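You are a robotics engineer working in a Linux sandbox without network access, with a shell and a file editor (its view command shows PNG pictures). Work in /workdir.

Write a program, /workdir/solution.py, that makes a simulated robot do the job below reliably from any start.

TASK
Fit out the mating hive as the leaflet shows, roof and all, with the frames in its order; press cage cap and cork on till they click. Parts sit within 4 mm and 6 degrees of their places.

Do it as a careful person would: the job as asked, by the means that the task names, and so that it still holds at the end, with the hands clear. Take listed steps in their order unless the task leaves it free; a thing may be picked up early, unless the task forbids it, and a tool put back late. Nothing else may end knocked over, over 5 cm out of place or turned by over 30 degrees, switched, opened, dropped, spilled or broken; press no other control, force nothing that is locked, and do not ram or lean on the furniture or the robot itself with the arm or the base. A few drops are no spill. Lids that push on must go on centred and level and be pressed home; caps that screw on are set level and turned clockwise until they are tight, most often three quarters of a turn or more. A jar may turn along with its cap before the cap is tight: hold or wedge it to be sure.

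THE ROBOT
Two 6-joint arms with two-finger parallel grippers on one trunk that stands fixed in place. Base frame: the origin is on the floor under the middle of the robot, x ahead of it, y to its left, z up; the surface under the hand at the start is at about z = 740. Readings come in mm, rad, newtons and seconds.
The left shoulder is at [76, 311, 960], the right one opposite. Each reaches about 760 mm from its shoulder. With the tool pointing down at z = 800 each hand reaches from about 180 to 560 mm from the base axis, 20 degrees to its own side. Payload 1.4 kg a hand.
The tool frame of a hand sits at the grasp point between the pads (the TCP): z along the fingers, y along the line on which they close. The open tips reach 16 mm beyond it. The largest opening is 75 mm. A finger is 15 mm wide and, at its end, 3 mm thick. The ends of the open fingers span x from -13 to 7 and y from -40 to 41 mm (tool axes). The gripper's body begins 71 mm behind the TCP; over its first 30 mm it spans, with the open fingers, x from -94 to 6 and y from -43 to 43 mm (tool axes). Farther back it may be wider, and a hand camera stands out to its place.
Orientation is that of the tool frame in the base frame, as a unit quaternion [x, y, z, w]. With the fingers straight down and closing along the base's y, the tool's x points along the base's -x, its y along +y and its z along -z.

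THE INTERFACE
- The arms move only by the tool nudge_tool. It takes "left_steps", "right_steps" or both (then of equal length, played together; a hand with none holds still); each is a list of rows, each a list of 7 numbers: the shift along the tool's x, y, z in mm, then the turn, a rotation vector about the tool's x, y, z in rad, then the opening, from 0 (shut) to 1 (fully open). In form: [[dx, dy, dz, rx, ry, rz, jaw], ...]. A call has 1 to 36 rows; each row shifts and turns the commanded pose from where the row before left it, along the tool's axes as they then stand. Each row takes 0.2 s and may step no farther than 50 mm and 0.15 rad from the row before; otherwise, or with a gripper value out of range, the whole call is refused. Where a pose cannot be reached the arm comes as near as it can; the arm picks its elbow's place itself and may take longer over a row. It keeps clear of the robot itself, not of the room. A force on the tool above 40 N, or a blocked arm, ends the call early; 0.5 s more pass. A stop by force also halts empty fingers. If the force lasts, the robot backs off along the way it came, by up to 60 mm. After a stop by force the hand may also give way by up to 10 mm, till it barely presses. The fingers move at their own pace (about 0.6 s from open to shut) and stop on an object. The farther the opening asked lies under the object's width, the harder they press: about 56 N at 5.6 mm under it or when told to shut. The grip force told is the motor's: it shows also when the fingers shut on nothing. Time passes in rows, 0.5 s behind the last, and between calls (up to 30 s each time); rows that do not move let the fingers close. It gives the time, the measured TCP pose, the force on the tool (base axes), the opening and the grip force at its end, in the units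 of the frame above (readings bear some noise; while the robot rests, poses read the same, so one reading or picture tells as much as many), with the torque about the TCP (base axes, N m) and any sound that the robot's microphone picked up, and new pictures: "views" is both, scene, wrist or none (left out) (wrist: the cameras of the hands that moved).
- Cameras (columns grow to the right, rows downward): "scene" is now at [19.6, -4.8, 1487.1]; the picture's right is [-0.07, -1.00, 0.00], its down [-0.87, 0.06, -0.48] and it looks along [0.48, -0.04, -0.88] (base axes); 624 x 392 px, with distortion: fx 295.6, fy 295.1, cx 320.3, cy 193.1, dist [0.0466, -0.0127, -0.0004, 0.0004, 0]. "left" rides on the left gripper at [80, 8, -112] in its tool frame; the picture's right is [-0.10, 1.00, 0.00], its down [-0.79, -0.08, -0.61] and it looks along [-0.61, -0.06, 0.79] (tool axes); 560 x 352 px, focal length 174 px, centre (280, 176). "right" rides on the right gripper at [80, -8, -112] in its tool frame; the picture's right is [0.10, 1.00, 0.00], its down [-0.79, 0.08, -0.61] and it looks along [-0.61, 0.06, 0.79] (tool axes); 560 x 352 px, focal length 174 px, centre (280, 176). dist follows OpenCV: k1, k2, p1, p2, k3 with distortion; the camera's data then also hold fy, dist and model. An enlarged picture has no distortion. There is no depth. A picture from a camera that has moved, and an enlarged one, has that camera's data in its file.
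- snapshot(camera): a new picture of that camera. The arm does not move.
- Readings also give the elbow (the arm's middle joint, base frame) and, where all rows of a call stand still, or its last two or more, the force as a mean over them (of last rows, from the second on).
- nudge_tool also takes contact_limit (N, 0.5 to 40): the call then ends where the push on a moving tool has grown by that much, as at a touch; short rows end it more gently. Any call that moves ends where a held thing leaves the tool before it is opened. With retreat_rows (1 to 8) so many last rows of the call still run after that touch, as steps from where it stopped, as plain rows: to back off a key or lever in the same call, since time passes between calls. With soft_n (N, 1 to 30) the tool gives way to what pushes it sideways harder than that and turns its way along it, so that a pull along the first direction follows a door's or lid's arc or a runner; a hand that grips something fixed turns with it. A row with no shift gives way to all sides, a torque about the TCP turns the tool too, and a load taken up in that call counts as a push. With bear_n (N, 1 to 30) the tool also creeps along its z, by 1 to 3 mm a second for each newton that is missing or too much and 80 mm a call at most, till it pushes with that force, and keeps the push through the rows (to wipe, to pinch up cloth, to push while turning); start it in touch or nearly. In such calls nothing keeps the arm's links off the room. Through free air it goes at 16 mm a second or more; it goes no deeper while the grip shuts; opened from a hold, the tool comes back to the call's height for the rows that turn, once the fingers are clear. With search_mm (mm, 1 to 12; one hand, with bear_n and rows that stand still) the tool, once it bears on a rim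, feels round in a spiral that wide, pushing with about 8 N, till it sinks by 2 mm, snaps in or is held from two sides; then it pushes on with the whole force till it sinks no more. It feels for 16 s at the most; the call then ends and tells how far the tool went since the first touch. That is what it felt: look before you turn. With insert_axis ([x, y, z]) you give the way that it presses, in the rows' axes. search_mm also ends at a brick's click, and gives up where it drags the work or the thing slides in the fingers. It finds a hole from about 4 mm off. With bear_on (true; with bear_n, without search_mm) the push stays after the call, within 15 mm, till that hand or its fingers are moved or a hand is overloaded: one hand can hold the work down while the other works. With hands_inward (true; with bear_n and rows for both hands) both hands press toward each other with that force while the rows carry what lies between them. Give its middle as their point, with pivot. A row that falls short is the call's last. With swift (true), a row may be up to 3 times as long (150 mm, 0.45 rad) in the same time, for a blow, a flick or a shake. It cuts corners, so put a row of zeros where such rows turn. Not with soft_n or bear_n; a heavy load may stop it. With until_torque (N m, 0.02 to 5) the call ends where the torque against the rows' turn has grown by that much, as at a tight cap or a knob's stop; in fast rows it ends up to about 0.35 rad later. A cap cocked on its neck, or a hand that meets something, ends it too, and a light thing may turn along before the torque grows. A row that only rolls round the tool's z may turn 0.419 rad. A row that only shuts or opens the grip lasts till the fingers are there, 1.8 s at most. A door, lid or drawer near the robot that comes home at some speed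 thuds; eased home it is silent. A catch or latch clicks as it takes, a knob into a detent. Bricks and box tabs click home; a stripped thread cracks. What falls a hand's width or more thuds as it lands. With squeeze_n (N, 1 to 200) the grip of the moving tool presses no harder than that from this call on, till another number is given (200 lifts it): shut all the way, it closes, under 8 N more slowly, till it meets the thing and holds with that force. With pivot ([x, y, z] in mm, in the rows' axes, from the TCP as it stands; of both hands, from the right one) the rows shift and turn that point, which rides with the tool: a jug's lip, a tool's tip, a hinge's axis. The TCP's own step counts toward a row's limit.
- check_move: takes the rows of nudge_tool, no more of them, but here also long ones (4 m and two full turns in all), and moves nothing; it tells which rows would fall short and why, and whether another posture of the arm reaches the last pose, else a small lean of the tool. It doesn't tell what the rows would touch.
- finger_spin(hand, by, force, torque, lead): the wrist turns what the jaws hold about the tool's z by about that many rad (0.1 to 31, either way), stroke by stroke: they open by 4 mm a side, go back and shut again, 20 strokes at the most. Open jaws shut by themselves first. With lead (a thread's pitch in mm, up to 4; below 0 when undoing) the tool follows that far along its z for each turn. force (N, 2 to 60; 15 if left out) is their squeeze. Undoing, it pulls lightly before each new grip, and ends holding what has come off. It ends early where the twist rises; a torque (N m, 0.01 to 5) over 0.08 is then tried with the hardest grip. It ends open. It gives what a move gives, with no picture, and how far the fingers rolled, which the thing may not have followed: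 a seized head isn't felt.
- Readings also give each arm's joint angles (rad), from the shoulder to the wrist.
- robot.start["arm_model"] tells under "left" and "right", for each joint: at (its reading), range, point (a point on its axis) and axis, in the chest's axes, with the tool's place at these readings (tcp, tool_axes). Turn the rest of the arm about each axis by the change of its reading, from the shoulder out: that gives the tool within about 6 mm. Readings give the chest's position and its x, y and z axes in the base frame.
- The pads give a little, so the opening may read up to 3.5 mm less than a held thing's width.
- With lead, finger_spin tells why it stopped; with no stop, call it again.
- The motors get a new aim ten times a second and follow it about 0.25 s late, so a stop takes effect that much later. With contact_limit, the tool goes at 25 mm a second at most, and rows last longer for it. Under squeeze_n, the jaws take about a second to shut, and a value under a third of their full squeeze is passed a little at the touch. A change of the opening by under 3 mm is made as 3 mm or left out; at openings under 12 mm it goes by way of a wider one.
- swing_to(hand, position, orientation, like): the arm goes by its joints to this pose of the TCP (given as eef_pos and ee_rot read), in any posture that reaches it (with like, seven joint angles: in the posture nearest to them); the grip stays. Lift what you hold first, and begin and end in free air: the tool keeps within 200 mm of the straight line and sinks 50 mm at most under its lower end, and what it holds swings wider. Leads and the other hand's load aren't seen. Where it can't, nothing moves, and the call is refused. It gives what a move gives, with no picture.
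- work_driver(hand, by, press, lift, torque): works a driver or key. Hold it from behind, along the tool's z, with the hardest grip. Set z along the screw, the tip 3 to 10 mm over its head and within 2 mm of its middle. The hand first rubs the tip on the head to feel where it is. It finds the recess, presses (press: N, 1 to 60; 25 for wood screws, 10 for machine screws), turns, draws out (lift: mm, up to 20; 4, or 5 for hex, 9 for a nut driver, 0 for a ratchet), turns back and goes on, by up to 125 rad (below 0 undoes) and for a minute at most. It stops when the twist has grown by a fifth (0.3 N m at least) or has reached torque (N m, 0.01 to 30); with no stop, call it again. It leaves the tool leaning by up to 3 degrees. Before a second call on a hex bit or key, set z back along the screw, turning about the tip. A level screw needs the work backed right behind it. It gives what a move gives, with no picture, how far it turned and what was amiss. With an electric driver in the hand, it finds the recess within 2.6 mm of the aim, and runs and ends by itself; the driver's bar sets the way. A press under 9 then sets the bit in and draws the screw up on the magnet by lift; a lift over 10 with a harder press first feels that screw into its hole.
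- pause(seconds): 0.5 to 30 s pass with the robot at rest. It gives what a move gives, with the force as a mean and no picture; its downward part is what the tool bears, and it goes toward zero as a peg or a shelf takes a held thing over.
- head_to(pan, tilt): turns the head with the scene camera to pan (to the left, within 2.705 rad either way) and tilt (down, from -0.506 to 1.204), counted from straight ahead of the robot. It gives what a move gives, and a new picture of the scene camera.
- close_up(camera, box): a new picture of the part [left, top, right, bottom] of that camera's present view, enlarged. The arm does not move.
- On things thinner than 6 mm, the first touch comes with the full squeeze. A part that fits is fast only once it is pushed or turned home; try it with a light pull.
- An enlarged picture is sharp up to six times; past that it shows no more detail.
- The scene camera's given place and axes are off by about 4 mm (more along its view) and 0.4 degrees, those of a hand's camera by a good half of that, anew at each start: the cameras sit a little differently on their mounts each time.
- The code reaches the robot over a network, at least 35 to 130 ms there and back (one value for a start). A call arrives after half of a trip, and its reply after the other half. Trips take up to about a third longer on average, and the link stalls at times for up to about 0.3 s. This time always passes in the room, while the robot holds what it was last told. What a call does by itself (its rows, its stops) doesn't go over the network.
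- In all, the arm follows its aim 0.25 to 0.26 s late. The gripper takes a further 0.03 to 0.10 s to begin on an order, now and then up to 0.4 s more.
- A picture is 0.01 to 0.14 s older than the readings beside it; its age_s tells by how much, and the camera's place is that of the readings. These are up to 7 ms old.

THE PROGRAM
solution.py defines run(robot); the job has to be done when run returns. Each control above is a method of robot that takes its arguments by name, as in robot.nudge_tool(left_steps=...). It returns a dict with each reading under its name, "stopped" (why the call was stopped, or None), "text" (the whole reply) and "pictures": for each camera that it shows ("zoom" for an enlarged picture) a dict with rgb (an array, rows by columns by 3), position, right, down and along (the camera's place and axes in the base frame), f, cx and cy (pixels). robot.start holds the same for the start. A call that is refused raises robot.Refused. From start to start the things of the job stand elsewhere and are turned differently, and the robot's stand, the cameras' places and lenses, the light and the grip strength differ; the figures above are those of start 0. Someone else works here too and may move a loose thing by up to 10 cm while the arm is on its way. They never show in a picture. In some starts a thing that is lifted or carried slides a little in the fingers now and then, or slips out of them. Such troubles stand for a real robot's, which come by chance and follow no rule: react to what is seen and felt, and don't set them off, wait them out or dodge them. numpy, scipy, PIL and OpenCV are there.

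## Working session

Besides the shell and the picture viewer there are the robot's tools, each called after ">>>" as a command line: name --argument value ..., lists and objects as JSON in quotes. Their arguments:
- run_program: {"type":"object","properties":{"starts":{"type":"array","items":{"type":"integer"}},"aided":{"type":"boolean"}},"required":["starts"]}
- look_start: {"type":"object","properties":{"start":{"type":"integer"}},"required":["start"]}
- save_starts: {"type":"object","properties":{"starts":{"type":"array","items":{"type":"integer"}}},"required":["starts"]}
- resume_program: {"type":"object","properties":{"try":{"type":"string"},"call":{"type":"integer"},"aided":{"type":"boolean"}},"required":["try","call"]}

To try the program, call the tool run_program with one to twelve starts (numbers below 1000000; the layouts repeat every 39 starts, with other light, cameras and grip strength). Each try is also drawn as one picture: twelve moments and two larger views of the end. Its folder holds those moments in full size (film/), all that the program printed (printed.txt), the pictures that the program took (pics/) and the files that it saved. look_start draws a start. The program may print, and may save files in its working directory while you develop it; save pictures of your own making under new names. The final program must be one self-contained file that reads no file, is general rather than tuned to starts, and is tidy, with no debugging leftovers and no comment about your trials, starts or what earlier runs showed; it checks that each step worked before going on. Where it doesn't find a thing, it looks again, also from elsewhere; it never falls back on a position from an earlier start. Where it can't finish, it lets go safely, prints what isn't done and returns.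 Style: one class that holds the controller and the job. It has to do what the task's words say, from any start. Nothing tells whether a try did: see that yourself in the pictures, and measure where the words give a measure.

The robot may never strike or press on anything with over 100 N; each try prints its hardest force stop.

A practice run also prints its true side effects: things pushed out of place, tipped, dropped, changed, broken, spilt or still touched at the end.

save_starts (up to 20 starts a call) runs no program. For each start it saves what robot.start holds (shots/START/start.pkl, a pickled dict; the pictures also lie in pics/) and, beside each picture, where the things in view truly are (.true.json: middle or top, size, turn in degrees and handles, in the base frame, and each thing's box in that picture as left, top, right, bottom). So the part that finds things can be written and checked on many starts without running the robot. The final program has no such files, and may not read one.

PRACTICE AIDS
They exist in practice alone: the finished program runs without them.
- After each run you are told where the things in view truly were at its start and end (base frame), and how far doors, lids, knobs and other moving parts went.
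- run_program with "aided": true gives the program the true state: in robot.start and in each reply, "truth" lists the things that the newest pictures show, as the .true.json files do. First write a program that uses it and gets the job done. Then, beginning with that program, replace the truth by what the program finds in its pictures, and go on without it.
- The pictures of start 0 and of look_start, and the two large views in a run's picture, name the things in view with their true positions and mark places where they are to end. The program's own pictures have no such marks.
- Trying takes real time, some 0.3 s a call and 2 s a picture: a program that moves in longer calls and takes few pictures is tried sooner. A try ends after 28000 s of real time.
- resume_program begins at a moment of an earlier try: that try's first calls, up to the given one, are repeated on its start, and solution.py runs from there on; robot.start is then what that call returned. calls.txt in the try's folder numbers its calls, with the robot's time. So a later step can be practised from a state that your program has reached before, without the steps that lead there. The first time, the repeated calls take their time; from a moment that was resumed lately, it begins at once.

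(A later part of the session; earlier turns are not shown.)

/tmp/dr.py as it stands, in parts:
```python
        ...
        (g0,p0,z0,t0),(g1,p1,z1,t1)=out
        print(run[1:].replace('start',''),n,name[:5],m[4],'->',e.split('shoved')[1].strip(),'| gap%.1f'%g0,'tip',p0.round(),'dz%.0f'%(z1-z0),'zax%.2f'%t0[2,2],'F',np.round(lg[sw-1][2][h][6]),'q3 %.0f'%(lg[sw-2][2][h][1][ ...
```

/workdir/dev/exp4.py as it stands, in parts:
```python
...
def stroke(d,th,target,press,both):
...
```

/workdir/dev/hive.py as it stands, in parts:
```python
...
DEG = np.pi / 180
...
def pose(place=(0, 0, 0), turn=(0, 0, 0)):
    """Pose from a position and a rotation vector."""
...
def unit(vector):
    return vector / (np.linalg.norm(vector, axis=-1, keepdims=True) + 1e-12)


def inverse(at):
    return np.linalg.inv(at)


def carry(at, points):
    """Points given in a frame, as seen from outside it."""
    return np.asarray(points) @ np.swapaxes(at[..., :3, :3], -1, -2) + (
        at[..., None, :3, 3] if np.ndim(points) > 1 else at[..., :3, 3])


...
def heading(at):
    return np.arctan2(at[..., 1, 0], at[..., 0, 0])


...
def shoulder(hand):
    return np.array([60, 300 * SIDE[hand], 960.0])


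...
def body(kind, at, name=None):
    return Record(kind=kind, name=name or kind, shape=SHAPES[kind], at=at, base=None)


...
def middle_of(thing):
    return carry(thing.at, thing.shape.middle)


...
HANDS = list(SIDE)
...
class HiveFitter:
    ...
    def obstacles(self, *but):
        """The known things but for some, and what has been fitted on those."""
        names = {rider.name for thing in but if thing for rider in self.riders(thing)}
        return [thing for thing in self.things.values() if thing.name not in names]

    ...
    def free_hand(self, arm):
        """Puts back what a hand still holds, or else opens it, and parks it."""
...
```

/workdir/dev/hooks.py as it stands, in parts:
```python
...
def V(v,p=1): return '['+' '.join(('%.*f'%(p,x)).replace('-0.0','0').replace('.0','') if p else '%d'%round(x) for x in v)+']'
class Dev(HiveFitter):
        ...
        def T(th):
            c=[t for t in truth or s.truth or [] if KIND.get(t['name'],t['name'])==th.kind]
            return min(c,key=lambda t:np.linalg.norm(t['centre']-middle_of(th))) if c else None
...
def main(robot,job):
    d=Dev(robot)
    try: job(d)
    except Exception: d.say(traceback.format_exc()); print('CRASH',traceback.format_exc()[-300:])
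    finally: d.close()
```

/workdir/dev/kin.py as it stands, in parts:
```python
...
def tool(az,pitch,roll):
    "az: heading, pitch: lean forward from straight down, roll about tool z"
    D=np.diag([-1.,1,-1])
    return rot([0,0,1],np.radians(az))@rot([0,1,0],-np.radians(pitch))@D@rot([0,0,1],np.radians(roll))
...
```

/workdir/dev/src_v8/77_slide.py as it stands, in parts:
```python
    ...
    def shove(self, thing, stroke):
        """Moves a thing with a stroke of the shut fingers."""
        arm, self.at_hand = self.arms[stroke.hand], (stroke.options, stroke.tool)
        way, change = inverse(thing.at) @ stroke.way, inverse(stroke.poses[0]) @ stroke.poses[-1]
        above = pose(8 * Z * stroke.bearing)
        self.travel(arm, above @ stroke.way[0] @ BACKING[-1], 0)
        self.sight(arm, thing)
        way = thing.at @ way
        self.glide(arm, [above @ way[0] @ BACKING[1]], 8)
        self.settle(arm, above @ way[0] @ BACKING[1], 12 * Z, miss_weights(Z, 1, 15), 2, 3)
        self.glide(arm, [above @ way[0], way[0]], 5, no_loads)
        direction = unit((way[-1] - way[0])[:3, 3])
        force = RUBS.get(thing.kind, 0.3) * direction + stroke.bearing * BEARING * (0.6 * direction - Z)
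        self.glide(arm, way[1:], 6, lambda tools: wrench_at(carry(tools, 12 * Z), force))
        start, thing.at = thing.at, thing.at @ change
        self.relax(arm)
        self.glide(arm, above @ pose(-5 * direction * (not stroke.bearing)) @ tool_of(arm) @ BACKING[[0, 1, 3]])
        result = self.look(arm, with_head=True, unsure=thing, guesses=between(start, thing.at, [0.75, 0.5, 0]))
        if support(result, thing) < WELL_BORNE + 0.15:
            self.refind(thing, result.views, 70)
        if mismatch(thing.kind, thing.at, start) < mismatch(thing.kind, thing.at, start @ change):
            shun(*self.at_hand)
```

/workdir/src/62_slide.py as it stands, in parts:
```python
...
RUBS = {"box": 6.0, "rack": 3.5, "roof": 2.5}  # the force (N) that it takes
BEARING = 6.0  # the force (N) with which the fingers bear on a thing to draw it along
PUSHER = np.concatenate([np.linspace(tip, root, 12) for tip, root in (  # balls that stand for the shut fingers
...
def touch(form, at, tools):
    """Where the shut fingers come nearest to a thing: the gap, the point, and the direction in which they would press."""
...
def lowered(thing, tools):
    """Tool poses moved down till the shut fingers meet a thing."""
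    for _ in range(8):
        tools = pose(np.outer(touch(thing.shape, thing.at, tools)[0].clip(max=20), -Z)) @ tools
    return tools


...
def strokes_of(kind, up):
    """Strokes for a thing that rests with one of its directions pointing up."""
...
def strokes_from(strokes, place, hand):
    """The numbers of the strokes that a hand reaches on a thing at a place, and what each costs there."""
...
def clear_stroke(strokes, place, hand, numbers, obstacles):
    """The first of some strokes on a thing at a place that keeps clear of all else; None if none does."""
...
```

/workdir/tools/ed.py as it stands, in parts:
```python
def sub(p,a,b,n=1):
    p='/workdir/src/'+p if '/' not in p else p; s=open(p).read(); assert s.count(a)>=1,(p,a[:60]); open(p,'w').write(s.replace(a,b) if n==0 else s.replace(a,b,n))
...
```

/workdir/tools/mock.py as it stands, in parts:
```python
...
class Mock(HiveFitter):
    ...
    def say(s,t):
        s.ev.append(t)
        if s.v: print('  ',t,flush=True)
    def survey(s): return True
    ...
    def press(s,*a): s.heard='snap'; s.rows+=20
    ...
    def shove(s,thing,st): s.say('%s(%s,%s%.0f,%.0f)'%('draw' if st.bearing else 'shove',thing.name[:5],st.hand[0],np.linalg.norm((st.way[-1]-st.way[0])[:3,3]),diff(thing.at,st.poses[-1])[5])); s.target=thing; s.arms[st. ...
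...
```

```bash
cd /workdir/tools; export OMP_NUM_THREADS=1; sed -i "s/'zax%.2f'%t0\[2,2\]/'down',(-t0[2,:3]).round(2),'dir',(unit((t1-t0)[:3,3]*[1,1,0])@t0[:3,:3]).round(1)/; s/,'F',np.round(lg\[sw-1\]\[2\]\[h\]\[6\]),'q3 %.0f'%(lg\[sw-2\]\[2\]\[h\]\[1\]\[2\]\/DEG)//" /tmp/dr.py; python3 /tmp/dr.py | grep -v guard | sort -k3,3 -s
```

```text
32_94 406 cage [-3 -20 0] -> [-1 -14 0] [2] | gap6.2 tip [-1. 25. 74.] dz-7 down [ 0.01 -0.96  0.26] dir [-0.9  0.1  0.3]
32_94 436 cage [-21 98 0] -> [-15 85 0] [-4] | gap6.0 tip [15. -9. 29.] dz-7 down [ 0.25 -0.61  0.75] dir [ 1.   0.2 -0.2]
30_0 60 landi [-15 -37 0] -> [-15 -38 0] [0] | gap3.4 tip [ 16. -23.  15.] dz-5 down [0.19 0.24 0.95] dir [ 1.  -0.1 -0.2]
30_0 133 landi [-18 8 0] -> [-28 11 0] [-1] | gap0.0 tip [23.  5. 11.] dz-1 down [ 0.3  -0.1   0.95] dir [ 0.8  0.6 -0.2]
30_28 74 landi [33 23 0] -> [38 28 0] [0] | gap3.8 tip [-31. -13.  16.] dz-1 down [0.58 0.37 0.73] dir [-0.7 -0.3  0.7]
30_28 114 landi [-7 -19 0] -> [-7 -23 0] [-2] | gap1.9 tip [ 6. 33. 13.] dz-5 down [0.02 0.71 0.7 ] dir [ 1.   0.1 -0.1]
32_78 71 landi [7 -19 0] -> [7 -16 0] [-1] | gap-0.2 tip [ 25. -16.  11.] dz-1 down [ 0.12 -0.09  0.99] dir [-1.   0.2  0.1]
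32_78 83 landi [-6 19 0] -> [-5 16 0] [0] | gap2.0 tip [-7. 40. 15.] dz-2 down [ 0.57 -0.31  0.76] dir [ 0.7 -0.3 -0.7]
32_78 95 landi [-16 11 0] -> [-14 6 0] [0] | gap1.3 tip [-41.  40.  12.] dz-2 down [0.02 0.28 0.96] dir [-0.7  0.7 -0.2]
32_78 196 landi [-28 -28 0] -> [-26 -24 0] [-1] | gap-0.4 tip [-33. -14.  10.] dz-2 down [-0.02 -0.36  0.93] dir [-0.7 -0.7 -0.3]
32_82 26 landi [6 19 0] -> [14 29 0] [-1] | gap-0.7 tip [ 23. -26.  12.] dz-2 down [ 0.56 -0.34  0.76] dir [ 0.8  0.6 -0.3]
32_94 172 landi [-40 4 0] -> [1 -2 0] [0] | gap5.1 tip [10. 13. 18.] dz-11 down [0.72 0.44 0.53] dir [ 0.5  0.2 -0.8]
32_94 213 landi [-40 3 0] -> [0 -1 0] [-1] | gap5.1 tip [10. 15. 18.] dz-13 down [0.72 0.44 0.54] dir [ 0.5  0.2 -0.8]
32_94 223 landi [-40 4 0] -> [1 0 0] [0] | gap2.5 tip [13. 16. 16.] dz-10 down [0.72 0.43 0.55] dir [ 0.5  0.1 -0.8]
32_94 602 landi [-28 28 0] -> [-3 -2 0] [-1] | gap2.8 tip [24. 24. 15.] dz-11 down [0.35 0.66 0.66] dir [-0.5  0.7 -0.5]
30_28 1005 roof [-120 -4 0] -> [-1 0 0] [0] | gap-3.0 tip [-94.  49.  45.] dz-0 down [ 0.78 -0.13  0.61] dir [ 0.4 -0.6 -0.6]
30_28 1016 roof [-120 6 0] -> [1 -1 0] [0] | gap-0.6 tip [-103.   36.   49.] dz-46 down [0.73 0.29 0.62] dir [ 0.6 -0.  -0.8]
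30_28 1026 roof [-114 -37 0] -> [0 0 0] [0] | gap0.6 tip [62. 48. 50.] dz-46 down [0.84 0.11 0.53] dir [ 0.5 -0.6 -0.6]
30_28 1036 roof [-117 -27 0] -> [-125 -34 0] [10] | gap10.8 tip [-24.  89.  59.] dz1 down [0.32 0.72 0.62] dir [ 0.8  0.1 -0.6]
30_5 1060 roof [-60 -3 0] -> [2 -2 0] [1] | gap1.2 tip [45. 57. 49.] dz-45 down [ 0.2  -0.5   0.84] dir [ 0.5 -0.7 -0.5]
30_5 1070 roof [-47 -37 0] -> [-2 -2 0] [0] | gap1.2 tip [-81.  19.  48.] dz-4 down [ 0.07 -0.77  0.64] dir [-1.  -0.1 -0.1]
30_5 1079 roof [-59 10 0] -> [0 1 0] [0] | gap-0.7 tip [71. 14. 49.] dz-4 down [ 0.88 -0.09  0.47] dir [ 0.5  0.4 -0.8]
30_5 1099 roof [-36 17 0] -> [1 -2 0] [-1] | gap3.1 tip [-47.  49.  52.] dz-4 down [0.53 0.62 0.58] dir [ 0.6  0.2 -0.8]
30_5 1109 roof [-34 21 0] -> [1 -1 0] [0] | gap-0.2 tip [ 93. -67.  48.] dz-45 down [ 0.35 -0.66  0.66] dir [ 0.7 -0.3 -0.7]
30_5 1118 roof [-39 46 0] -> [-9 16 0] [0] | gap-2.5 tip [71. 56. 46.] dz-6 down [ 0.26 -0.88  0.39] dir [ 0.1 -0.4 -0.9]
32_99 1070 roof [-100 8 0] -> [1 0 0] [0] | gap8.4 tip [-78. -63.  58.] dz-5 down [ 0.8  -0.22  0.56] dir [ 0.3 -0.6 -0.7]
32_99 1079 roof [-97 -22 0] -> [-3 -3 0] [-1] | gap7.7 tip [-87.  31.  56.] dz-48 down [0.51 0.69 0.52] dir [ 0.8 -0.2 -0.6]
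32_99 1088 roof [-108 -53 0] -> [-10 -6 0] [1] | gap5.3 tip [ 9. 36. 53.] dz-48 down [0.16 0.55 0.82] dir [ 0.5  0.7 -0.6]
32_99 1098 roof [-79 -12 0] -> [-7 -1 0] [0] | gap9.8 tip [-13.  62.  58.] dz-32 down [0.39 0.01 0.92] dir [ 0.1 -1.  -0.1]
```

```bash
cd /workdir; cat build.py; ls dev; cat dev/full.py; cat src/75_handle.py
```

```text
import glob,sys
text=''.join(open(f).read() for f in sorted(glob.glob('/workdir/src/*.py')))
open('/workdir/dev/hive.py','w').write(text)
if len(sys.argv)>1:
    open('/workdir/solution.py','w').write(text+''.join('\n\n'+open('/workdir/dev/'+a+'.py').read() for a in sys.argv[1:] if a!='clean'))
__pycache__
exp1.py
exp2.py
exp3.py
exp4.py
exp5.py
exp_ctl.py
exp_probe.py
full.py
grounds.pkl
headfit.pkl
hive.py
hooks.py
kin.py
layouts.pkl
layouts2.pkl
parts.py
src_v1
src_v2
src_v3
src_v4
src_v5
src_v6
src_v7
src_v8
surv.py
vis.py
wristfit.pkl
def run(robot): main(robot,lambda d:d.run())

    # ------------------------------------------------------------ taking and putting

    def reach_in(self, arm, goal, weights):
        """Brings the open fingers straight to a pose; where they meet something, draws them back. Tells whether they got there."""
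        self.settle(arm, goal @ BACKING[2], 8 * Z, weights, 1.6, 4)
        for back in (22, 11, 0):
            target = goal @ pose(-back * Z)
            self.glide(arm, [target], 6, no_loads)
            if (inverse(target) @ tool_of(arm))[2, 3] < -7:
                self.relax(arm)
                self.glide(arm, [tool_of(arm) @ pose((back - 26) * Z)], 6, no_loads)
                return False
            if back > 20:
                self.settle(arm, target, 8 * Z, weights, 2, 2)
        return True

    def pinch(self, thing, move):
        """Brings the fingers round a thing and shuts them."""
        arm, self.at_hand = self.arms[move.hand], (grasps_of(thing.kind), move.tool)
        self.travel(arm, thing.at @ move.tool @ BACKING[-1], move.openings[0])
        self.sight(arm, thing)
        weights = miss_weights((thing.at @ move.tool)[:3, 2], 0.7, 25)
        self.glide(arm, [thing.at @ move.tool @ BACKING[2]])
        self.settle(arm, thing.at @ move.tool @ BACKING[2], 8 * Z, weights, 2.5, 2)
        for _ in range(3):
            self.sight(arm, thing, focus=around(thing.at @ move.tool, 45))
            goal = thing.at @ move.tool
            if self.reach_in(arm, roomiest(goal, arm.hand, arm.jaw, self.obstacles()), weights):
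                break
        else:
            raise RuntimeError(f"the fingers meet something by the {thing.name}")
        self.settle(arm, goal, 8 * Z, weights, 1.6, 3)
        self.set_jaws(arm, 0)
        if abs(arm.opening - move.width + 1) > min(3.5, move.width / 2 + 0.5):
            raise RuntimeError(f"the {thing.name} isn't between the fingers")
        return arm

    def take(self, thing, move):
        """Grasps a thing and lifts it clear."""
        arm = self.pinch(thing, move)
        off = inverse(tool_of(arm)) @ thing.at @ move.tool
        thing.base = None
        arm.held, arm.width, arm.origin, arm.way_out = thing, arm.opening, move, []
        arm.grip = arm.first_grip = pose(off[:3, 3] * [1, 0, 1], turn_of(off) * Y) @ inverse(move.tool)
        if len(move.leave) > 1:
            self.glide(arm, pose(move.leave[1:, :3, 3] - move.leave[0, :3, 3]) @ tool_of(arm))
        return arm

    def let_go(self, arm, opening):
        """Opens the fingers and draws them back."""
        self.relax(arm)
        arm.held = None
        self.set_jaws(arm, opening)
        arm.sag, arm.jump = np.zeros(6), JUMP
        back = tool_of(arm) @ BACKING
        balls = carry_balls(back, hand_balls(arm.hand, arm.opening))
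        margins = np.min([gaps(balls, self.obstacles(), 2.0).min(1), off_robot(balls) - 8, over_table(balls)], axis=0)
        free = np.minimum.accumulate((solve(arm.hand, back)[1] > -0.03) & (margins > margins[0] - 3))
        if free[1]:
            self.glide(arm, back[free][1:])

    def feed(self, arm, at, point, lag=5.5):
        """Brings the held thing to a pose, in short strides at first; gives how far a point of it has stayed behind."""
        goal, point = at @ inverse(arm.grip), carry(arm.grip, point)
        way = carry(goal, point) - carry(tool_of(arm), point)
        length, weights = np.linalg.norm(way), miss_weights(Z, 1, max(np.linalg.norm(arm.held.shape.half), 40))

        def behind(target):
            return (carry(target, point) - carry(tool_of(arm), point)) @ unit(way)

        for done in [*(done for done in (3, 6, 9, 12) if done < length - 2), length]:
            target = pose((done - length) * unit(way)) @ goal
            if behind(target) > 14:
                self.glide(arm, [pose(-4 * unit(way)) @ target], 8, no_loads)
            for _ in range(2 * int(behind(target) < 16)):
                self.nudge(arm, np.linspace(arm.aim, correction(arm, target, point, weights).aim, 3)[1:])
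                if behind(target) < lag - 1.3:
                    break
            else:
                break
        return behind(goal)

    def press(self, arm, force, till_click):
        """Pushes with the fingers, harder and harder up to a force; not if they slide on what they hold."""
        start, postures, height = arm.aim, arm.q + offsets_of(arm), tool_of(arm)[2, 3]
        for newtons in np.arange(np.linalg.norm(force), 0, -6)[::-1]:
            if till_click and (clicked(self.heard) or arm.held and height - tool_of(arm)[2, 3] > 6):
                break
            aim = start + give(arm.hand, postures, wrench_at(tool_of(arm)[:3, 3], newtons * unit(force)))
            try:
                self.nudge(arm, [(arm.aim + aim) / 2, aim, aim])
            except RuntimeError:
                break

    def click_home(self, arm, part):
        """Presses on the top of a part that hasn't clicked yet, with the shut fingers."""
        if not clicked(self.heard):
            self.set_jaws(arm, 0)
            tool, base = tool_of(arm), self.things[part.base]
            tip = np.array([np.clip(-45 * tool[2, 0], -4.5, 4.5), 0, 15.5])
            for height in (25, 12, 9):
                top = carry(base.at @ part.seat, 2 * SHAPES[part.kind].middle)
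                goal = pose(top + height * Z - carry(tool, tip)) @ tool
                self.glide(arm, [goal], 8)
                self.settle(arm, goal, tip, miss_weights(Z, 0.5, 10), 1.5, 3)
                if height > 10:
                    self.look(arm, unsure=base)
            self.glide(arm, [pose(-9 * Z) @ goal], 4, no_loads)
            self.press(arm, -36 * Z, True)
            self.relax(arm)
            self.glide(arm, [pose(30 * Z) @ goal])
        if not clicked(self.heard):
            raise RuntimeError(f"the {part.name} doesn't click")
        self.clicked.add(part.name)

    def set_down(self, arm, way, opening):
        """Puts the held thing on the table, or back where it was."""
        thing = arm.held
        self.travel(arm, way[-1] @ inverse(arm.grip))
        for attempt in range(3):
            if attempt:
                self.relax(arm)
                self.glide(arm, [way[-1] @ inverse(arm.grip)], 8, no_loads)
            self.look(arm, with_head=bool(attempt))
            self.settle(arm, way[-1] @ inverse(arm.grip), carry(arm.grip, thing.shape.middle), miss_weights(Z, 0.3, 60), 2.5, 3)
            if self.feed(arm, pose(-2.5 * Z) @ way[0], thing.shape.middle) < 11:
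                break
        self.let_go(arm, opening)
        thing.at = pose((middle_of(thing) - carry(way[0], thing.shape.middle)) * [1, 1, 0]) @ way[0]
        self.sight(arm, thing)

    def line_up(self, arm, target, at, point, weights, within):
        """Looks and corrects till a point of the held thing stays where a pose in a target's axes wants it."""
        for turn in range(4):
            goal, tip = target.at @ at @ inverse(arm.grip), carry(arm.grip, point)
            if turn and correction(arm, goal, tip, weights).miss < 1.3 * within:
                break
            self.settle(arm, goal, tip, weights, within if turn else 2.5)
            if turn < 3:
                focus = np.r_[corners_of(arm.held), around(arm.held.at @ pose(point), 40)]
                self.look(arm, focus, with_head=True, unsure=target)

    def insert(self, arm, part, way, gates, engaged):
        """Brings the held part in along its way (in its base's axes); where it catches, it is drawn back and aimed anew."""
        thing, base, radius = arm.held, self.things[part.base], np.linalg.norm(arm.held.shape.half[:2])
        outward = base.at[:3, :3] @ part.outward
        sideways = unit(np.cross(base.at[:3, :3].T @ tool_of(arm)[:3, :3] @ CAMERA_SIGHT, part.outward))
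        dithers = pose(DITHERS @ [np.cross(part.outward, sideways), sideways])
        weights, home = miss_weights(outward, 0.4, max(radius, 15)), np.allclose(way[0, :3, 3], part.seat[:3, 3], atol=1)
        self.heard, arm.way_out = "", base.at @ way
        for gate in sorted(gates, reverse=True):
            point, beyond = gates[gate], max([other for other in gates if other < gate], default=0)
            target = self.things[part.guide] if part.guide and beyond else base
            marks = way if target is base else inverse(SEATS[target.name]) @ way
            for attempt, dither in enumerate(dithers):
                if attempt:
                    depth = (carry(target.at @ marks[gate], point) - carry(thing.at, point)) @ outward
                    self.relax(arm)
                    self.glide(arm, [pose(depth * outward) @ tool_of(arm)], 8, no_loads)
                elif engaged:
                    squared = base.at @ way[0]
                    squared[:3, 3] += carry(thing.at, point) - carry(squared, point)
                    self.glide(arm, [squared @ inverse(arm.grip)], 4, no_loads)
                elif gate == max(gates):
                    self.glide(arm, [target.at @ marks[gate] @ inverse(arm.grip)], 8, no_loads)
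                if attempt or not engaged:
                    self.line_up(arm, target, dither @ marks[gate], point, weights, 1.5 if radius > 120 or beyond else 1.0)
                    if gate > beyond + 1:
                        self.glide(arm, target.at @ dither @ marks[gate - 1:beyond:-1] @ inverse(arm.grip), 3, no_loads)
                end = marks[beyond] if beyond else pose(-1.5 * part.outward) @ dither @ marks[0]
                if self.feed(arm, target.at @ end, point, part.lag) < part.lag:
                    break
            else:
                raise RuntimeError(f"the {thing.name} doesn't go in")
        if home:
            self.press(arm, -part.push * outward, part.push == CLICKING_PUSH)
        if part.name == "crown board":
            self.line_up(arm, base, way[0], 0 * Z, miss_weights(Z, 0, radius), 1.2)
```

```bash
cd /workdir; cp -r src dev/src_v9; cat > /tmp/e.py <<'E'
import sys; sys.path[:0]=['/workdir/tools','/workdir']
from ed import *
sub('77_slide.py','''        direction = unit((way[-1] - way[0])[:3, 3])
        force = RUBS.get(thing.kind, 0.3) * direction + stroke.bearing * BEARING * (0.6 * direction - Z)
''','''        direction, bearing = unit((way[-1] - way[0])[:3, 3]), stroke.bearing * BEARINGS.get(thing.kind, 5)
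        self.press(arm, -bearing * Z, False)
        force = RUBS.get(thing.kind, 0.3) * direction + bearing * (0.5 * direction - Z)
''')
sub('62_slide.py','BEARING = 6.0  # the force','BEARINGS = {"roof": 18, "crown board": 12}  # the force')
E
python3 /tmp/e.py
cat > dev/exp_draw.py <<'E'
def job(d):
    d.survey()
    def one(name,lo,hi,N,rel=False,kindsel=None):
        thing=d.things[name]; BEARINGS[thing.kind]=N
        S=strokes_of(thing.kind, tuple(thing.at[2,:3].round(2))); place=pose(middle_of(thing)*[1,1,0],heading(thing.at@inverse(S.rest))*Z)
        for hand in sorted(HANDS,key=lambda h:np.linalg.norm(middle_of(thing)-shoulder(h))):
            nums,costs=strokes_from(S,place,hand); nums=nums[S.bearing[nums]&(np.abs(np.linalg.norm(S.shifts[nums],axis=1)-(40 if name=='roof' else 20))<1)]
            if not len(nums): continue
            g,p,n=touch(thing.shape,S.rest,lowered(body(thing.kind,S.rest),S.tools[nums])); loc=np.einsum('nk,nkj->nj',n,S.tools[nums,:3,:3])
            ok=(loc[:,2]>lo)&(loc[:,2]<hi)
            if kindsel=='x': ok&=np.abs(loc[:,1])<0.2
            if kindsel=='y': ok&=np.abs(loc[:,0])<0.3
            to=unit((shoulder(hand)-middle_of(thing))*[1,1,0]); far=np.linalg.norm((shoulder(hand)-middle_of(thing))[:2])>560
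            ok&=(unit(S.shifts[nums])@place[:3,:3].T@to)*(1 if far else -1)>0.2
            nums=d.dice.permutation(nums[ok])[:60]
            st=len(nums) and clear_stroke(S,place,hand,nums,d.obstacles(thing))
            if st:
                g,p,n=touch(thing.shape,S.rest,lowered(body(thing.kind,S.rest),st.tool[None]))
                d.say('COND',name,'N',N,'n',V(10*n[0]@st.tool[:3,:3]),'nz%.2f'%n[0,2],'at',V(carry(inverse(S.rest),p[0]),0))
                try: d.shove(thing,st)
                except RuntimeError as e: d.say('TROUBLE',e); d.free_hand(d.arms[hand]); d.survey()
                return
        d.say('COND none',name,lo,hi,kindsel)
    for a in [(.85,1,12),(.85,1,20),(.72,.82,20),(.55,.68,20,0,'x'),(.72,.82,14),(.5,.66,20,0,'y'),(.75,1,26)]: one('roof',*a)
    for a in [(.85,1,5),(.72,.8,5),(.72,.8,3),(.85,1,3),(.6,.7,5,0,'x'),(.5,.66,5,0,'y'),(.74,.85,5)]: one('guard',*a)
    for a in [(.72,.78,5,0,'x'),(.72,.78,5,0,'y'),(.6,.7,5,0,'x'),(.6,.68,5,0,'y'),(.7,.75,5)]: one('landing board',*a)
def run(robot): main(robot,job)
E
python3 build.py hooks exp_draw; cd tools; cat > /tmp/l.py <<'E'
import sys; sys.path[:0]=['/workdir/tools']
from mock import *
for k in range(39):
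    m=Mock(k); f=lambda n:'%s %d'%(n[:5],min(np.linalg.norm((middle_of(m.things[n])-shoulder(h))[:2]) for h in HANDS))
    print(k,f('roof'),f('guard'),'t%d'%(np.arccos(m.things['guard'].at[2,2])/DEG),f('landing board'),f('cage'),f('crown board'),f('cork'),f('cap'),f('float'),f('box'))
E
OMP_NUM_THREADS=1 QUIET=1 python3 /tmp/l.py
```

```text
0 roof 600 guard 701 t59 landi 559 cage 644 crown 329 cork 355 cap 383 float 627 box 522
1 roof 653 guard 720 t59 landi 708 cage 753 crown 424 cork 398 cap 404 float 467 box 577
2 roof 560 guard 613 t59 landi 511 cage 709 crown 325 cork 329 cap 610 float 369 box 485
3 roof 446 guard 423 t59 landi 501 cage 589 crown 242 cork 286 cap 330 float 277 box 495
4 roof 660 guard 715 t59 landi 651 cage 585 crown 392 cork 408 cap 379 float 524 box 587
5 roof 654 guard 482 t59 landi 629 cage 517 crown 417 cork 286 cap 446 float 379 box 567
6 roof 607 guard 741 t59 landi 653 cage 345 crown 418 cork 409 cap 620 float 386 box 503
7 roof 561 guard 724 t59 landi 630 cage 598 crown 369 cork 278 cap 424 float 425 box 525
8 roof 585 guard 629 t59 landi 680 cage 451 crown 405 cork 270 cap 289 float 608 box 461
9 roof 495 guard 489 t29 landi 422 cage 541 crown 244 cork 332 cap 564 float 231 box 454
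10 roof 553 guard 371 t59 landi 573 cage 216 crown 279 cork 199 cap 486 float 247 box 386
11 roof 438 guard 545 t59 landi 544 cage 137 crown 214 cork 211 cap 268 float 286 box 445
12 roof 560 guard 716 t59 landi 583 cage 663 crown 367 cork 329 cap 380 float 309 box 533
13 roof 547 guard 473 t59 landi 654 cage 634 crown 374 cork 347 cap 336 float 247 box 413
14 roof 559 guard 591 t59 landi 574 cage 407 crown 338 cork 487 cap 450 float 305 box 425
15 roof 539 guard 691 t59 landi 601 cage 586 crown 300 cork 622 cap 553 float 307 box 376
16 roof 652 guard 623 t59 landi 740 cage 707 crown 451 cork 377 cap 437 float 425 box 535
17 roof 551 guard 431 t59 landi 617 cage 519 crown 329 cork 398 cap 302 float 289 box 480
18 roof 562 guard 676 t59 landi 587 cage 280 crown 342 cork 432 cap 367 float 415 box 579
19 roof 460 guard 437 t59 landi 603 cage 399 crown 255 cork 365 cap 311 float 283 box 508
20 roof 487 guard 457 t59 landi 485 cage 510 crown 265 cork 233 cap 357 float 317 box 451
21 roof 581 guard 608 t59 landi 656 cage 559 crown 369 cork 396 cap 368 float 442 box 607
22 roof 534 guard 626 t59 landi 524 cage 408 crown 328 cork 658 cap 333 float 388 box 517
23 roof 499 guard 648 t59 landi 415 cage 539 crown 210 cork 308 cap 363 float 296 box 485
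24 roof 507 guard 376 t59 landi 533 cage 668 crown 307 cork 258 cap 347 float 600 box 460
25 roof 489 guard 347 t59 landi 498 cage 593 crown 290 cork 267 cap 371 float 357 box 479
26 roof 485 guard 576 t59 landi 617 cage 629 crown 288 cork 585 cap 275 float 316 box 458
27 roof 611 guard 603 t59 landi 651 cage 500 crown 414 cork 315 cap 462 float 410 box 628
28 roof 615 guard 738 t59 landi 622 cage 527 crown 405 cork 376 cap 445 float 416 box 613
29 roof 475 guard 679 t59 landi 566 cage 262 crown 306 cork 273 cap 577 float 298 box 450
30 roof 574 guard 660 t59 landi 556 cage 647 crown 334 cork 410 cap 394 float 346 box 550
31 roof 453 guard 574 t59 landi 520 cage 430 crown 240 cork 221 cap 280 float 325 box 424
32 roof 539 guard 370 t59 landi 458 cage 597 crown 243 cork 366 cap 432 float 519 box 343
33 roof 444 guard 561 t59 landi 523 cage 551 crown 237 cork 299 cap 222 float 336 box 450
34 roof 518 guard 583 t59 landi 510 cage 280 crown 306 cork 371 cap 264 float 343 box 435
35 roof 514 guard 632 t59 landi 521 cage 567 crown 309 cork 352 cap 577 float 366 box 436
36 roof 572 guard 645 t59 landi 656 cage 600 crown 329 cork 300 cap 561 float 365 box 479
37 roof 498 guard 436 t59 landi 505 cage 547 crown 275 cork 358 cap 293 float 343 box 517
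38 roof 631 guard 526 t59 landi 675 cage 349 crown 330 cork 297 cap 594 float 367 box 469
```

>>> run_program --starts '[26,23,33,35]' --aided true

```text
start 26: the program ran to its end; ended at 479 s after 219 calls; force stops 1, the hardest at 41 N; side effects: none; picture: runs/033_start26/film.png
truly, at the start (base frame, mm): hive box middle [450.0, -59.0, 807.0], turned -94.0 degrees; landing board middle [631.0, -66.0, 753.0], turned -120.0 degrees; mouse guard middle [627.0, 197.0, 745.0], turned -2.0 degrees; foundation frame middle [361.0, 291.0, 797.0], turned -84.0 degrees; brood frame middle [370.0, 211.0, 797.0], turned -84.0 degrees; brood frame middle [357.0, 331.0, 797.0], turned -84.0 degrees; honey frame middle [366.0, 251.0, 797.0], turned -84.0 degrees; frame feeder middle [376.0, 157.0, 797.0], turned -84.0 degrees; feeder float middle [301.0, -95.0, 782.0], turned -6.0 degrees; crown board middle [321.0, -422.0, 755.0], turned -90.0 degrees; queen cage middle [689.0, 303.0, 776.0], turned -175.0 degrees; hive roof middle [544.0, -338.0, 773.0], turned -91.0 degrees; cage cap middle [331.0, -251.0, 746.0], turned 153.0 degrees; feed cork middle [590.0, 51.0, 752.0], turned 52.0 degrees; frame rack middle [367.0, 241.0, 787.0], turned -84.0 degrees
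truly, at the end (base frame, mm): hive box middle [450.0, -59.0, 807.0], turned -94.0 degrees; landing board middle [630.0, -66.0, 753.0], turned -120.0 degrees; mouse guard middle [599.0, 131.0, 745.0], turned -18.0 degrees; foundation frame middle [361.0, 291.0, 797.0], turned -84.0 degrees; brood frame middle [370.0, 211.0, 797.0], turned -84.0 degrees; brood frame middle [357.0, 331.0, 797.0], turned -84.0 degrees; honey frame middle [366.0, 251.0, 797.0], turned -84.0 degrees; frame feeder middle [376.0, 157.0, 797.0], turned -84.0 degrees; feeder float middle [301.0, -95.0, 782.0], turned -6.0 degrees; crown board middle [320.0, -422.0, 755.0], turned -90.0 degrees; queen cage middle [689.0, 303.0, 776.0], turned -175.0 degrees; hive roof middle [604.0, -389.0, 773.0], turned -88.0 degrees; cage cap middle [331.0, -251.0, 746.0], turned 153.0 degrees; feed cork middle [590.0, 51.0, 752.0], turned 52.0 degrees; leaflet middle [818.0, -2.0, 873.0], turned -90.0 degrees; frame rack middle [367.0, 241.0, 787.0], turned -84.0 degrees

start 23: the program ran to its end; ended at 427 s after 189 calls; force stops 0; side effects: none; picture: runs/033_start23/film.png
truly, at the start (base frame, mm): hive box middle [463.0, 30.0, 807.0], turned -15.0 degrees; landing board middle [473.0, 256.0, 753.0], turned 86.0 degrees; mouse guard middle [688.0, 463.0, 745.0], turned 157.0 degrees; foundation frame middle [326.0, 417.0, 797.0], turned -99.0 degrees; brood frame middle [314.0, 338.0, 797.0], turned -99.0 degrees; brood frame middle [332.0, 457.0, 797.0], turned -99.0 degrees; honey frame middle [320.0, 377.0, 797.0], turned -99.0 degrees; frame feeder middle [306.0, 283.0, 797.0], turned -99.0 degrees; feeder float middle [263.0, 84.0, 782.0], turned 39.0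 degrees; crown board middle [259.0, -369.0, 755.0], turned -90.0 degrees; queen cage middle [595.0, 373.0, 776.0], turned -131.0 degrees; hive roof middle [559.0, -309.0, 773.0], turned 173.0 degrees; cage cap middle [299.0, -26.0, 746.0], turned -15.0 degrees; feed cork middle [348.0, -190.0, 752.0], turned -27.0 degrees; frame rack middle [318.0, 368.0, 787.0], turned -99.0 degrees; parts block middle [500.0, 410.0, 752.0], turned -90.0 degrees
truly, at the end (base frame, mm): hive box middle [463.0, 30.0, 807.0], turned -15.0 degrees; landing board middle [476.0, 261.0, 753.0], turned 88.0 degrees; mouse guard middle [682.0, 467.0, 745.0], turned 147.0 degrees; foundation frame middle [326.0, 417.0, 797.0], turned -99.0 degrees; brood frame middle [314.0, 338.0, 797.0], turned -99.0 degrees; brood frame middle [332.0, 457.0, 797.0], turned -99.0 degrees; honey frame middle [320.0, 377.0, 797.0], turned -99.0 degrees; frame feeder middle [306.0, 283.0, 797.0], turned -99.0 degrees; feeder float middle [263.0, 84.0, 782.0], turned 39.0 degrees; crown board middle [259.0, -369.0, 755.0], turned -90.0 degrees; queen cage middle [595.0, 373.0, 776.0], turned -131.0 degrees; hive roof middle [637.0, -369.0, 773.0], turned -166.0 degrees; cage cap middle [299.0, -26.0, 746.0], turned -15.0 degrees; feed cork middle [348.0, -190.0, 752.0], turned -27.0 degrees; parts block middle [500.0, 410.0, 752.0], turned -90.0 degrees; frame rack middle [318.0, 368.0, 787.0], turned -99.0 degrees

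start 33: the program ran to its end; ended at 450 s after 174 calls; force stops 1, the hardest at 40 N; side effects: none; picture: runs/033_start33/film.png
truly, at the start (base frame, mm): hive box middle [445.0, -66.0, 807.0], turned -165.0 degrees; landing board middle [564.0, 159.0, 753.0], turned -164.0 degrees; mouse guard middle [620.0, 257.0, 745.0], turned -151.0 degrees; foundation frame middle [306.0, 333.0, 797.0], turned -74.0 degrees; brood frame middle [328.0, 256.0, 797.0], turned -74.0 degrees; brood frame middle [295.0, 371.0, 797.0], turned -74.0 degrees; honey frame middle [317.0, 294.0, 797.0], turned -74.0 degrees; frame feeder middle [344.0, 203.0, 797.0], turned -74.0 degrees; feeder float middle [239.0, 15.0, 782.0], turned 86.0 degrees; crown board middle [271.0, -410.0, 755.0], turned -90.0 degrees; queen cage middle [607.0, 369.0, 776.0], turned 121.0 degrees; hive roof middle [498.0, -377.0, 773.0], turned -92.0 degrees; cage cap middle [255.0, -193.0, 746.0], turned -100.0 degrees; feed cork middle [237.0, -59.0, 752.0], turned 165.0 degrees; frame rack middle [320.0, 285.0, 787.0], turned -74.0 degrees; parts block middle [525.0, 283.0, 752.0], turned -89.0 degrees
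truly, at the end (base frame, mm): hive box middle [445.0, -66.0, 807.0], turned -165.0 degrees; landing board middle [588.0, 157.0, 753.0], turned -165.0 degrees; mouse guard middle [608.0, 357.0, 745.0], turned -148.0 degrees; foundation frame middle [306.0, 333.0, 797.0], turned -74.0 degrees; brood frame middle [328.0, 256.0, 797.0], turned -74.0 degrees; brood frame middle [295.0, 371.0, 797.0], turned -74.0 degrees; honey frame middle [317.0, 294.0, 797.0], turned -74.0 degrees; frame feeder middle [344.0, 203.0, 797.0], turned -74.0 degrees; feeder float middle [239.0, 15.0, 782.0], turned 86.0 degrees; crown board middle [271.0, -410.0, 755.0], turned -90.0 degrees; queen cage middle [575.0, 416.0, 748.0], turned 123.0 degrees; hive roof middle [578.0, -359.0, 773.0], turned -94.0 degrees; cage cap middle [255.0, -193.0, 746.0], turned -100.0 degrees; feed cork middle [237.0, -59.0, 752.0], turned 165.0 degrees; parts block middle [524.0, 283.0, 752.0], turned -90.0 degrees; frame rack middle [320.0, 285.0, 787.0], turned -74.0 degrees

start 35: the program ran to its end; ended at 553 s after 222 calls; force stops 0; side effects: none; picture: runs/033_start35/film.png
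truly, at the start (base frame, mm): hive box middle [424.0, 59.0, 807.0], turned -95.0 degrees; landing board middle [581.0, 279.0, 753.0], turned -144.0 degrees; mouse guard middle [674.0, 452.0, 745.0], turned -147.0 degrees; foundation frame middle [390.0, 425.0, 797.0], turned -87.0 degrees; brood frame middle [394.0, 345.0, 797.0], turned -87.0 degrees; brood frame middle [388.0, 465.0, 797.0], turned -87.0 degrees; honey frame middle [392.0, 385.0, 797.0], turned -87.0 degrees; frame feeder middle [397.0, 290.0, 797.0], turned -87.0 degrees; feeder float middle [280.0, -7.0, 782.0], turned -4.0 degrees; crown board middle [352.0, -403.0, 755.0], turned -99.0 degrees; queen cage middle [597.0, 115.0, 776.0], turned -147.0 degrees; hive roof middle [574.0, -273.0, 773.0], turned -93.0 degrees; feed cork middle [368.0, -128.0, 752.0], turned -79.0 degrees; frame rack middle [392.0, 375.0, 787.0], turned -87.0 degrees; parts block middle [550.0, 410.0, 752.0], turned -90.0 degrees
truly, at the end (base frame, mm): hive box middle [424.0, 59.0, 807.0], turned -95.0 degrees; landing board middle [616.0, 309.0, 753.0], turned -145.0 degrees; mouse guard middle [655.0, 428.0, 745.0], turned -144.0 degrees; foundation frame middle [390.0, 425.0, 797.0], turned -87.0 degrees; brood frame middle [394.0, 345.0, 797.0], turned -87.0 degrees; brood frame middle [388.0, 465.0, 797.0], turned -87.0 degrees; honey frame middle [392.0, 385.0, 797.0], turned -87.0 degrees; frame feeder middle [397.0, 290.0, 797.0], turned -87.0 degrees; feeder float middle [280.0, -7.0, 782.0], turned -4.0 degrees; crown board middle [352.0, -403.0, 755.0], turned -99.0 degrees; queen cage middle [597.0, 115.0, 776.0], turned -147.0 degrees; hive roof middle [620.0, -296.0, 773.0], turned -93.0 degrees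; cage cap middle [579.0, -47.0, 746.0], turned -151.0 degrees; feed cork middle [368.0, -128.0, 752.0], turned -79.0 degrees; parts block middle [550.0, 410.0, 752.0], turned -90.0 degrees; frame rack middle [392.0, 375.0, 787.0], turned -87.0 degrees
```

```bash
cd /workdir; for d in runs/033*; do echo $d; grep -E "COND|SHOVE|shoved|TROUBLE|  ! " $d/log.txt | sed -E 's/ +/ /g' | awk '/COND/{if(p)print p; sub(/.*COND/,""); p=$0;next} /SHOVE/{sub(/.*bearing/,"");p=p" want"$0;next} {sub(/^[0-9|]* /,""); p=p" "$0} END{print p}' | cut -c1-200; done
```

```text
runs/033_start23
 roof N 12 n [1.9 -1 9.8] nz-1.00 at [55 -22 45] want [36 -17 0] [0] shoved [20 -12 0] [0]
 roof N 20 n [0.8 2.6 9.6] nz-1.00 at [125 -52 45] want [15 -37 0] [0] shoved [8 -17 0] [3]
 roof N 20 n [6.5 -1.1 7.5] nz-1.00 at [-2 28 45] want [28 -29 0] [0] shoved [25 -29 0] [3]
 roof N 20 n [7.8 -1.1 6.1] nz-1.00 at [124 -56 45] want [35 -18 0] [0] shoved [5 -7 0] [0]
 roof N 14 n [6 -0.4 8] nz-1.00 at [69 -52 45] want [-38 13 0] [0] shoved [-42 30 0] [9]
 roof N 20 n [1.1 -7.6 6.5] nz-1.00 at [-90 -89 45] want [12 -38 0] [0] shoved [3 -14 0] [-1]
 roof N 26 n [3.2 -3 9] nz-1.00 at [116 5 45] want [38 -13 0] [0] shoved [58 -15 0] [6]
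 guard N 5 n [3.5 0.4 9.4] nz-0.87 at [30 0 15] want [-12 16 0] [0] shoved [7 -1 0] [0]
 none guard 0.72 0.8 None
 none guard 0.72 0.8 None
 guard N 3 n [-4 3.1 8.7] nz-0.87 at [24 0 6] want [-12 16 0] [0] shoved [0 5 0] [-8]
 guard N 5 n [7.6 -0.5 6.5] nz-0.87 at [2 0 9] want [-11 17 0] [0] shoved [6 11 0] [-2]
 guard N 5 n [-1.3 -8.5 5.1] nz-0.89 at [4 0 56] want [-19 -6 0] [0] shoved [-20 -11 0] [0]
 none guard 0.74 0.85 None
 none landing board 0.72 0.78 x
 landing board N 5 n [-0.6 6.8 7.3] nz-0.97 at [-7 -28 26] want [19 6 0] [0] shoved [1 2 0] [2]
 none landing board 0.6 0.7 x
 none landing board 0.6 0.68 y
 landing board N 5 n [6.8 1.6 7.2] nz-1.00 at [13 17 9] want [13 15 0] [0] shoved [1 0 0] [0]
runs/033_start26
 roof N 12 n [3.9 -1.3 9.1] nz-1.00 at [-45 -45 45] want [29 -27 0] [0] shoved [16 -14 0] [0]
 roof N 20 n [0 -0.6 10] nz-1.00 at [-47 66 45] want [30 27 0] [0] shoved [51 35 0] [1]
 roof N 20 n [3.5 -6 7.2] nz-1.00 at [-36 19 45] want [21 -34 0] [0] shoved [6 -2 0] [0]
 roof N 20 n [8 -1.2 5.8] nz-1.00 at [-13 -85 45] want [14 -38 0] [0] shoved [4 -29 0] [-2]
 roof N 14 n [5.9 0.1 8.1] nz-1.00 at [85 -17 45] want [10 -39 0] [0] shoved [6 -50 0] [-1]
 roof N 20 n [2.1 -8.1 5.5] nz-1.00 at [112 -2 45] want [-37 15 0] [0] shoved [-23 9 0] [4]
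 roof N 26 n [3.3 -0.9 9.4] nz-0.77 at [-99 90 45] want [35 -19 0] [0] ! nudge_tool stopped in row 14 (right hand): the force on the tool passed its limit at 41 N (the readings are from after the stop
 guard N 5 n [0.6 -3.5 9.3] nz-0.87 at [-38 0 4] want [-14 -14 0] [0] shoved [1 0 0] [0]
 guard N 5 n [2.8 -5.9 7.5] nz-0.87 at [32 0 10] want [-13 -15 0] [0] shoved [-4 -8 0] [-7]
 guard N 3 n [5 4.4 7.5] nz-0.87 at [-2 0 32] want [-14 -15 0] [0] shoved [-10 -14 0] [-1]
 guard N 3 n [5.1 -0.6 8.6] nz-0.87 at [-10 0 10] want [-13 -16 0] [0] shoved [-9 -16 0] [1]
 guard N 5 n [7.5 -1.2 6.6] nz-0.86 at [26 0 0] want [-18 -9 0] [0] shoved [-4 -5 0] [-5]
 guard N 5 n [-2.7 -8.1 5.3] nz-0.87 at [-3 0 15] want [15 -13 0] [0] shoved [1 -18 0] [-3]
 guard N 5 n [5.3 2.7 8] nz-0.87 at [2 0 2] want [-14 -14 0] [0] shoved [-2 -4 0] [-1]
 landing board N 5 n [6 2 7.8] nz-1.00 at [-7 13 9] want [-20 0 0] [0] shoved [-2 0 0] [0]
 none landing board 0.72 0.78 y
 landing board N 5 n [7.5 -1.4 6.5] nz-1.00 at [6 -5 9] want [-20 3 0] [0] shoved [-1 1 0] [0]
 none landing board 0.6 0.68 y
 none landing board 0.7 0.75 None
runs/033_start33
 roof N 12 n [3.2 -0.9 9.4] nz-1.00 at [-32 -31 45] want [26 31 0] [0] shoved [11 13 0] [1]
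 roof N 20 n [3 -0.2 9.5] nz-1.00 at [122 -22 45] want [40 -4 0] [0] shoved [25 2 0] [-7]
 roof N 20 n [6.1 -0.8 7.9] nz-1.00 at [-51 55 45] want [40 3 0] [0] shoved [43 4 0] [4]
 none roof 0.55 0.68 x
 none roof 0.72 0.82 None
 none roof 0.5 0.66 y
 none roof 0.75 1 None
 none guard 0.85 1 None
 guard N 5 n [6 -2.1 7.7] nz-0.87 at [29 0 5] want [-3 20 0] [0] ! nudge_tool stopped in row 6 (left hand): the force on the tool passed its limit at 40 N (the readings are from after the stop); the c
 guard N 3 n [4.3 -5.4 7.2] nz-0.87 at [-11 0 2] want [-8 19 0] [0] shoved [-14 17 0] [8]
 none guard 0.85 1 None
 guard N 5 n [7.3 0.8 6.8] nz-0.87 at [18 0 23] want [6 19 0] [0] shoved [20 27 0] [-7]
 guard N 5 n [2.4 -7.2 6.5] nz-0.87 at [-6 0 22] want [-20 1 0] [0] shoved [-14 3 0] [0]
 none guard 0.74 0.85 None
 landing board N 5 n [6.6 -1.5 7.4] nz-1.00 at [19 -29 9] want [19 5 0] [0] shoved [15 0 0] [-1]
 landing board N 5 n [2.2 -6 7.7] nz-1.00 at [-36 24 9] want [0 -20 0] [0] shoved [1 -16 0] [-1]
 landing board N 5 n [7.6 -0.8 6.4] nz-1.00 at [-9 35 9] want [14 14 0] [0] shoved [0 14 0] [1]
 landing board N 5 n [1.3 7.7 6.2] nz-1.00 at [-28 -5 9] want [15 -13 0] [0] shoved [1 0 0] [0]
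 landing board N 5 n [7.1 -0.1 7.1] nz-1.00 at [42 9 9] want [12 16 0] [0] shoved [6 3 0] [0]
runs/033_start35
 roof N 12 n [4.1 0.6 9.1] nz-1.00 at [9 -26 45] want [39 -7 0] [0] shoved [17 -2 0] [0]
 roof N 20 n [4 0.8 9.1] nz-1.00 at [-58 37 45] want [20 -35 0] [0] shoved [37 -67 0] [4]
 roof N 20 n [6.7 0.9 7.3] nz-1.00 at [72 26 45] want [-29 28 0] [0] shoved [-23 25 0] [1]
 roof N 20 n [7.5 -0.3 6.6] nz-1.00 at [-71 -60 45] want [40 -2 0] [0] shoved [-3 1 0] [-2]
 roof N 14 n [6.5 -2.1 7.3] nz-1.00 at [2 52 45] want [40 4 0] [0] shoved [36 10 0] [-2]
 roof N 20 n [-0.1 -8.2 5.7] nz-1.00 at [-74 8 45] want [-37 16 0] [0] shoved [-3 6 0] [0]
 roof N 26 n [-1 -5 8.6] nz-1.00 at [-25 -59 45] want [-39 10 0] [0] ! nudge_tool stopped in row 5 (right hand): the arm was blocked (hand on something outside); the commanded pose is now the measured
 none guard 0.85 1 None
 guard N 5 n [-4.2 4.5 7.9] nz-0.87 at [37 0 11] want [-18 8 0] [0] shoved [1 0 0] [0]
 guard N 3 n [-5.5 -2.4 8] nz-0.83 at [0 0 56] want [0 -20 0] [0] shoved [0 -4 0] [4]
 none guard 0.85 1 None
 none guard 0.6 0.7 x
 guard N 5 n [-1.3 -8.5 5.1] nz-0.89 at [4 0 56] want [-1 -20 0] [0] shoved [1 -21 0] [1]
 guard N 5 n [-3.6 5.4 7.6] nz-0.87 at [16 0 8] want [-20 -3 0] [0] shoved [-20 -1 0] [-3]
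 landing board N 5 n [6.1 -1.6 7.7] nz-1.00 at [5 -1 9] want [12 16 0] [0] shoved [9 6 0] [0]
 landing board N 5 n [2.3 6 7.7] nz-1.00 at [-39 12 9] want [5 19 0] [0] shoved [6 20 0] [2]
 none landing board 0.6 0.7 x
 landing board N 5 n [1.2 -7.3 6.7] nz-1.00 at [-44 9 9] want [20 -1 0] [0] shoved [-1 -1 0] [0]
 landing board N 5 n [6 -3.5 7.2] nz-1.00 at [17 -31 9] want [18 9 0] [0] shoved [22 6 0] [-1]
```

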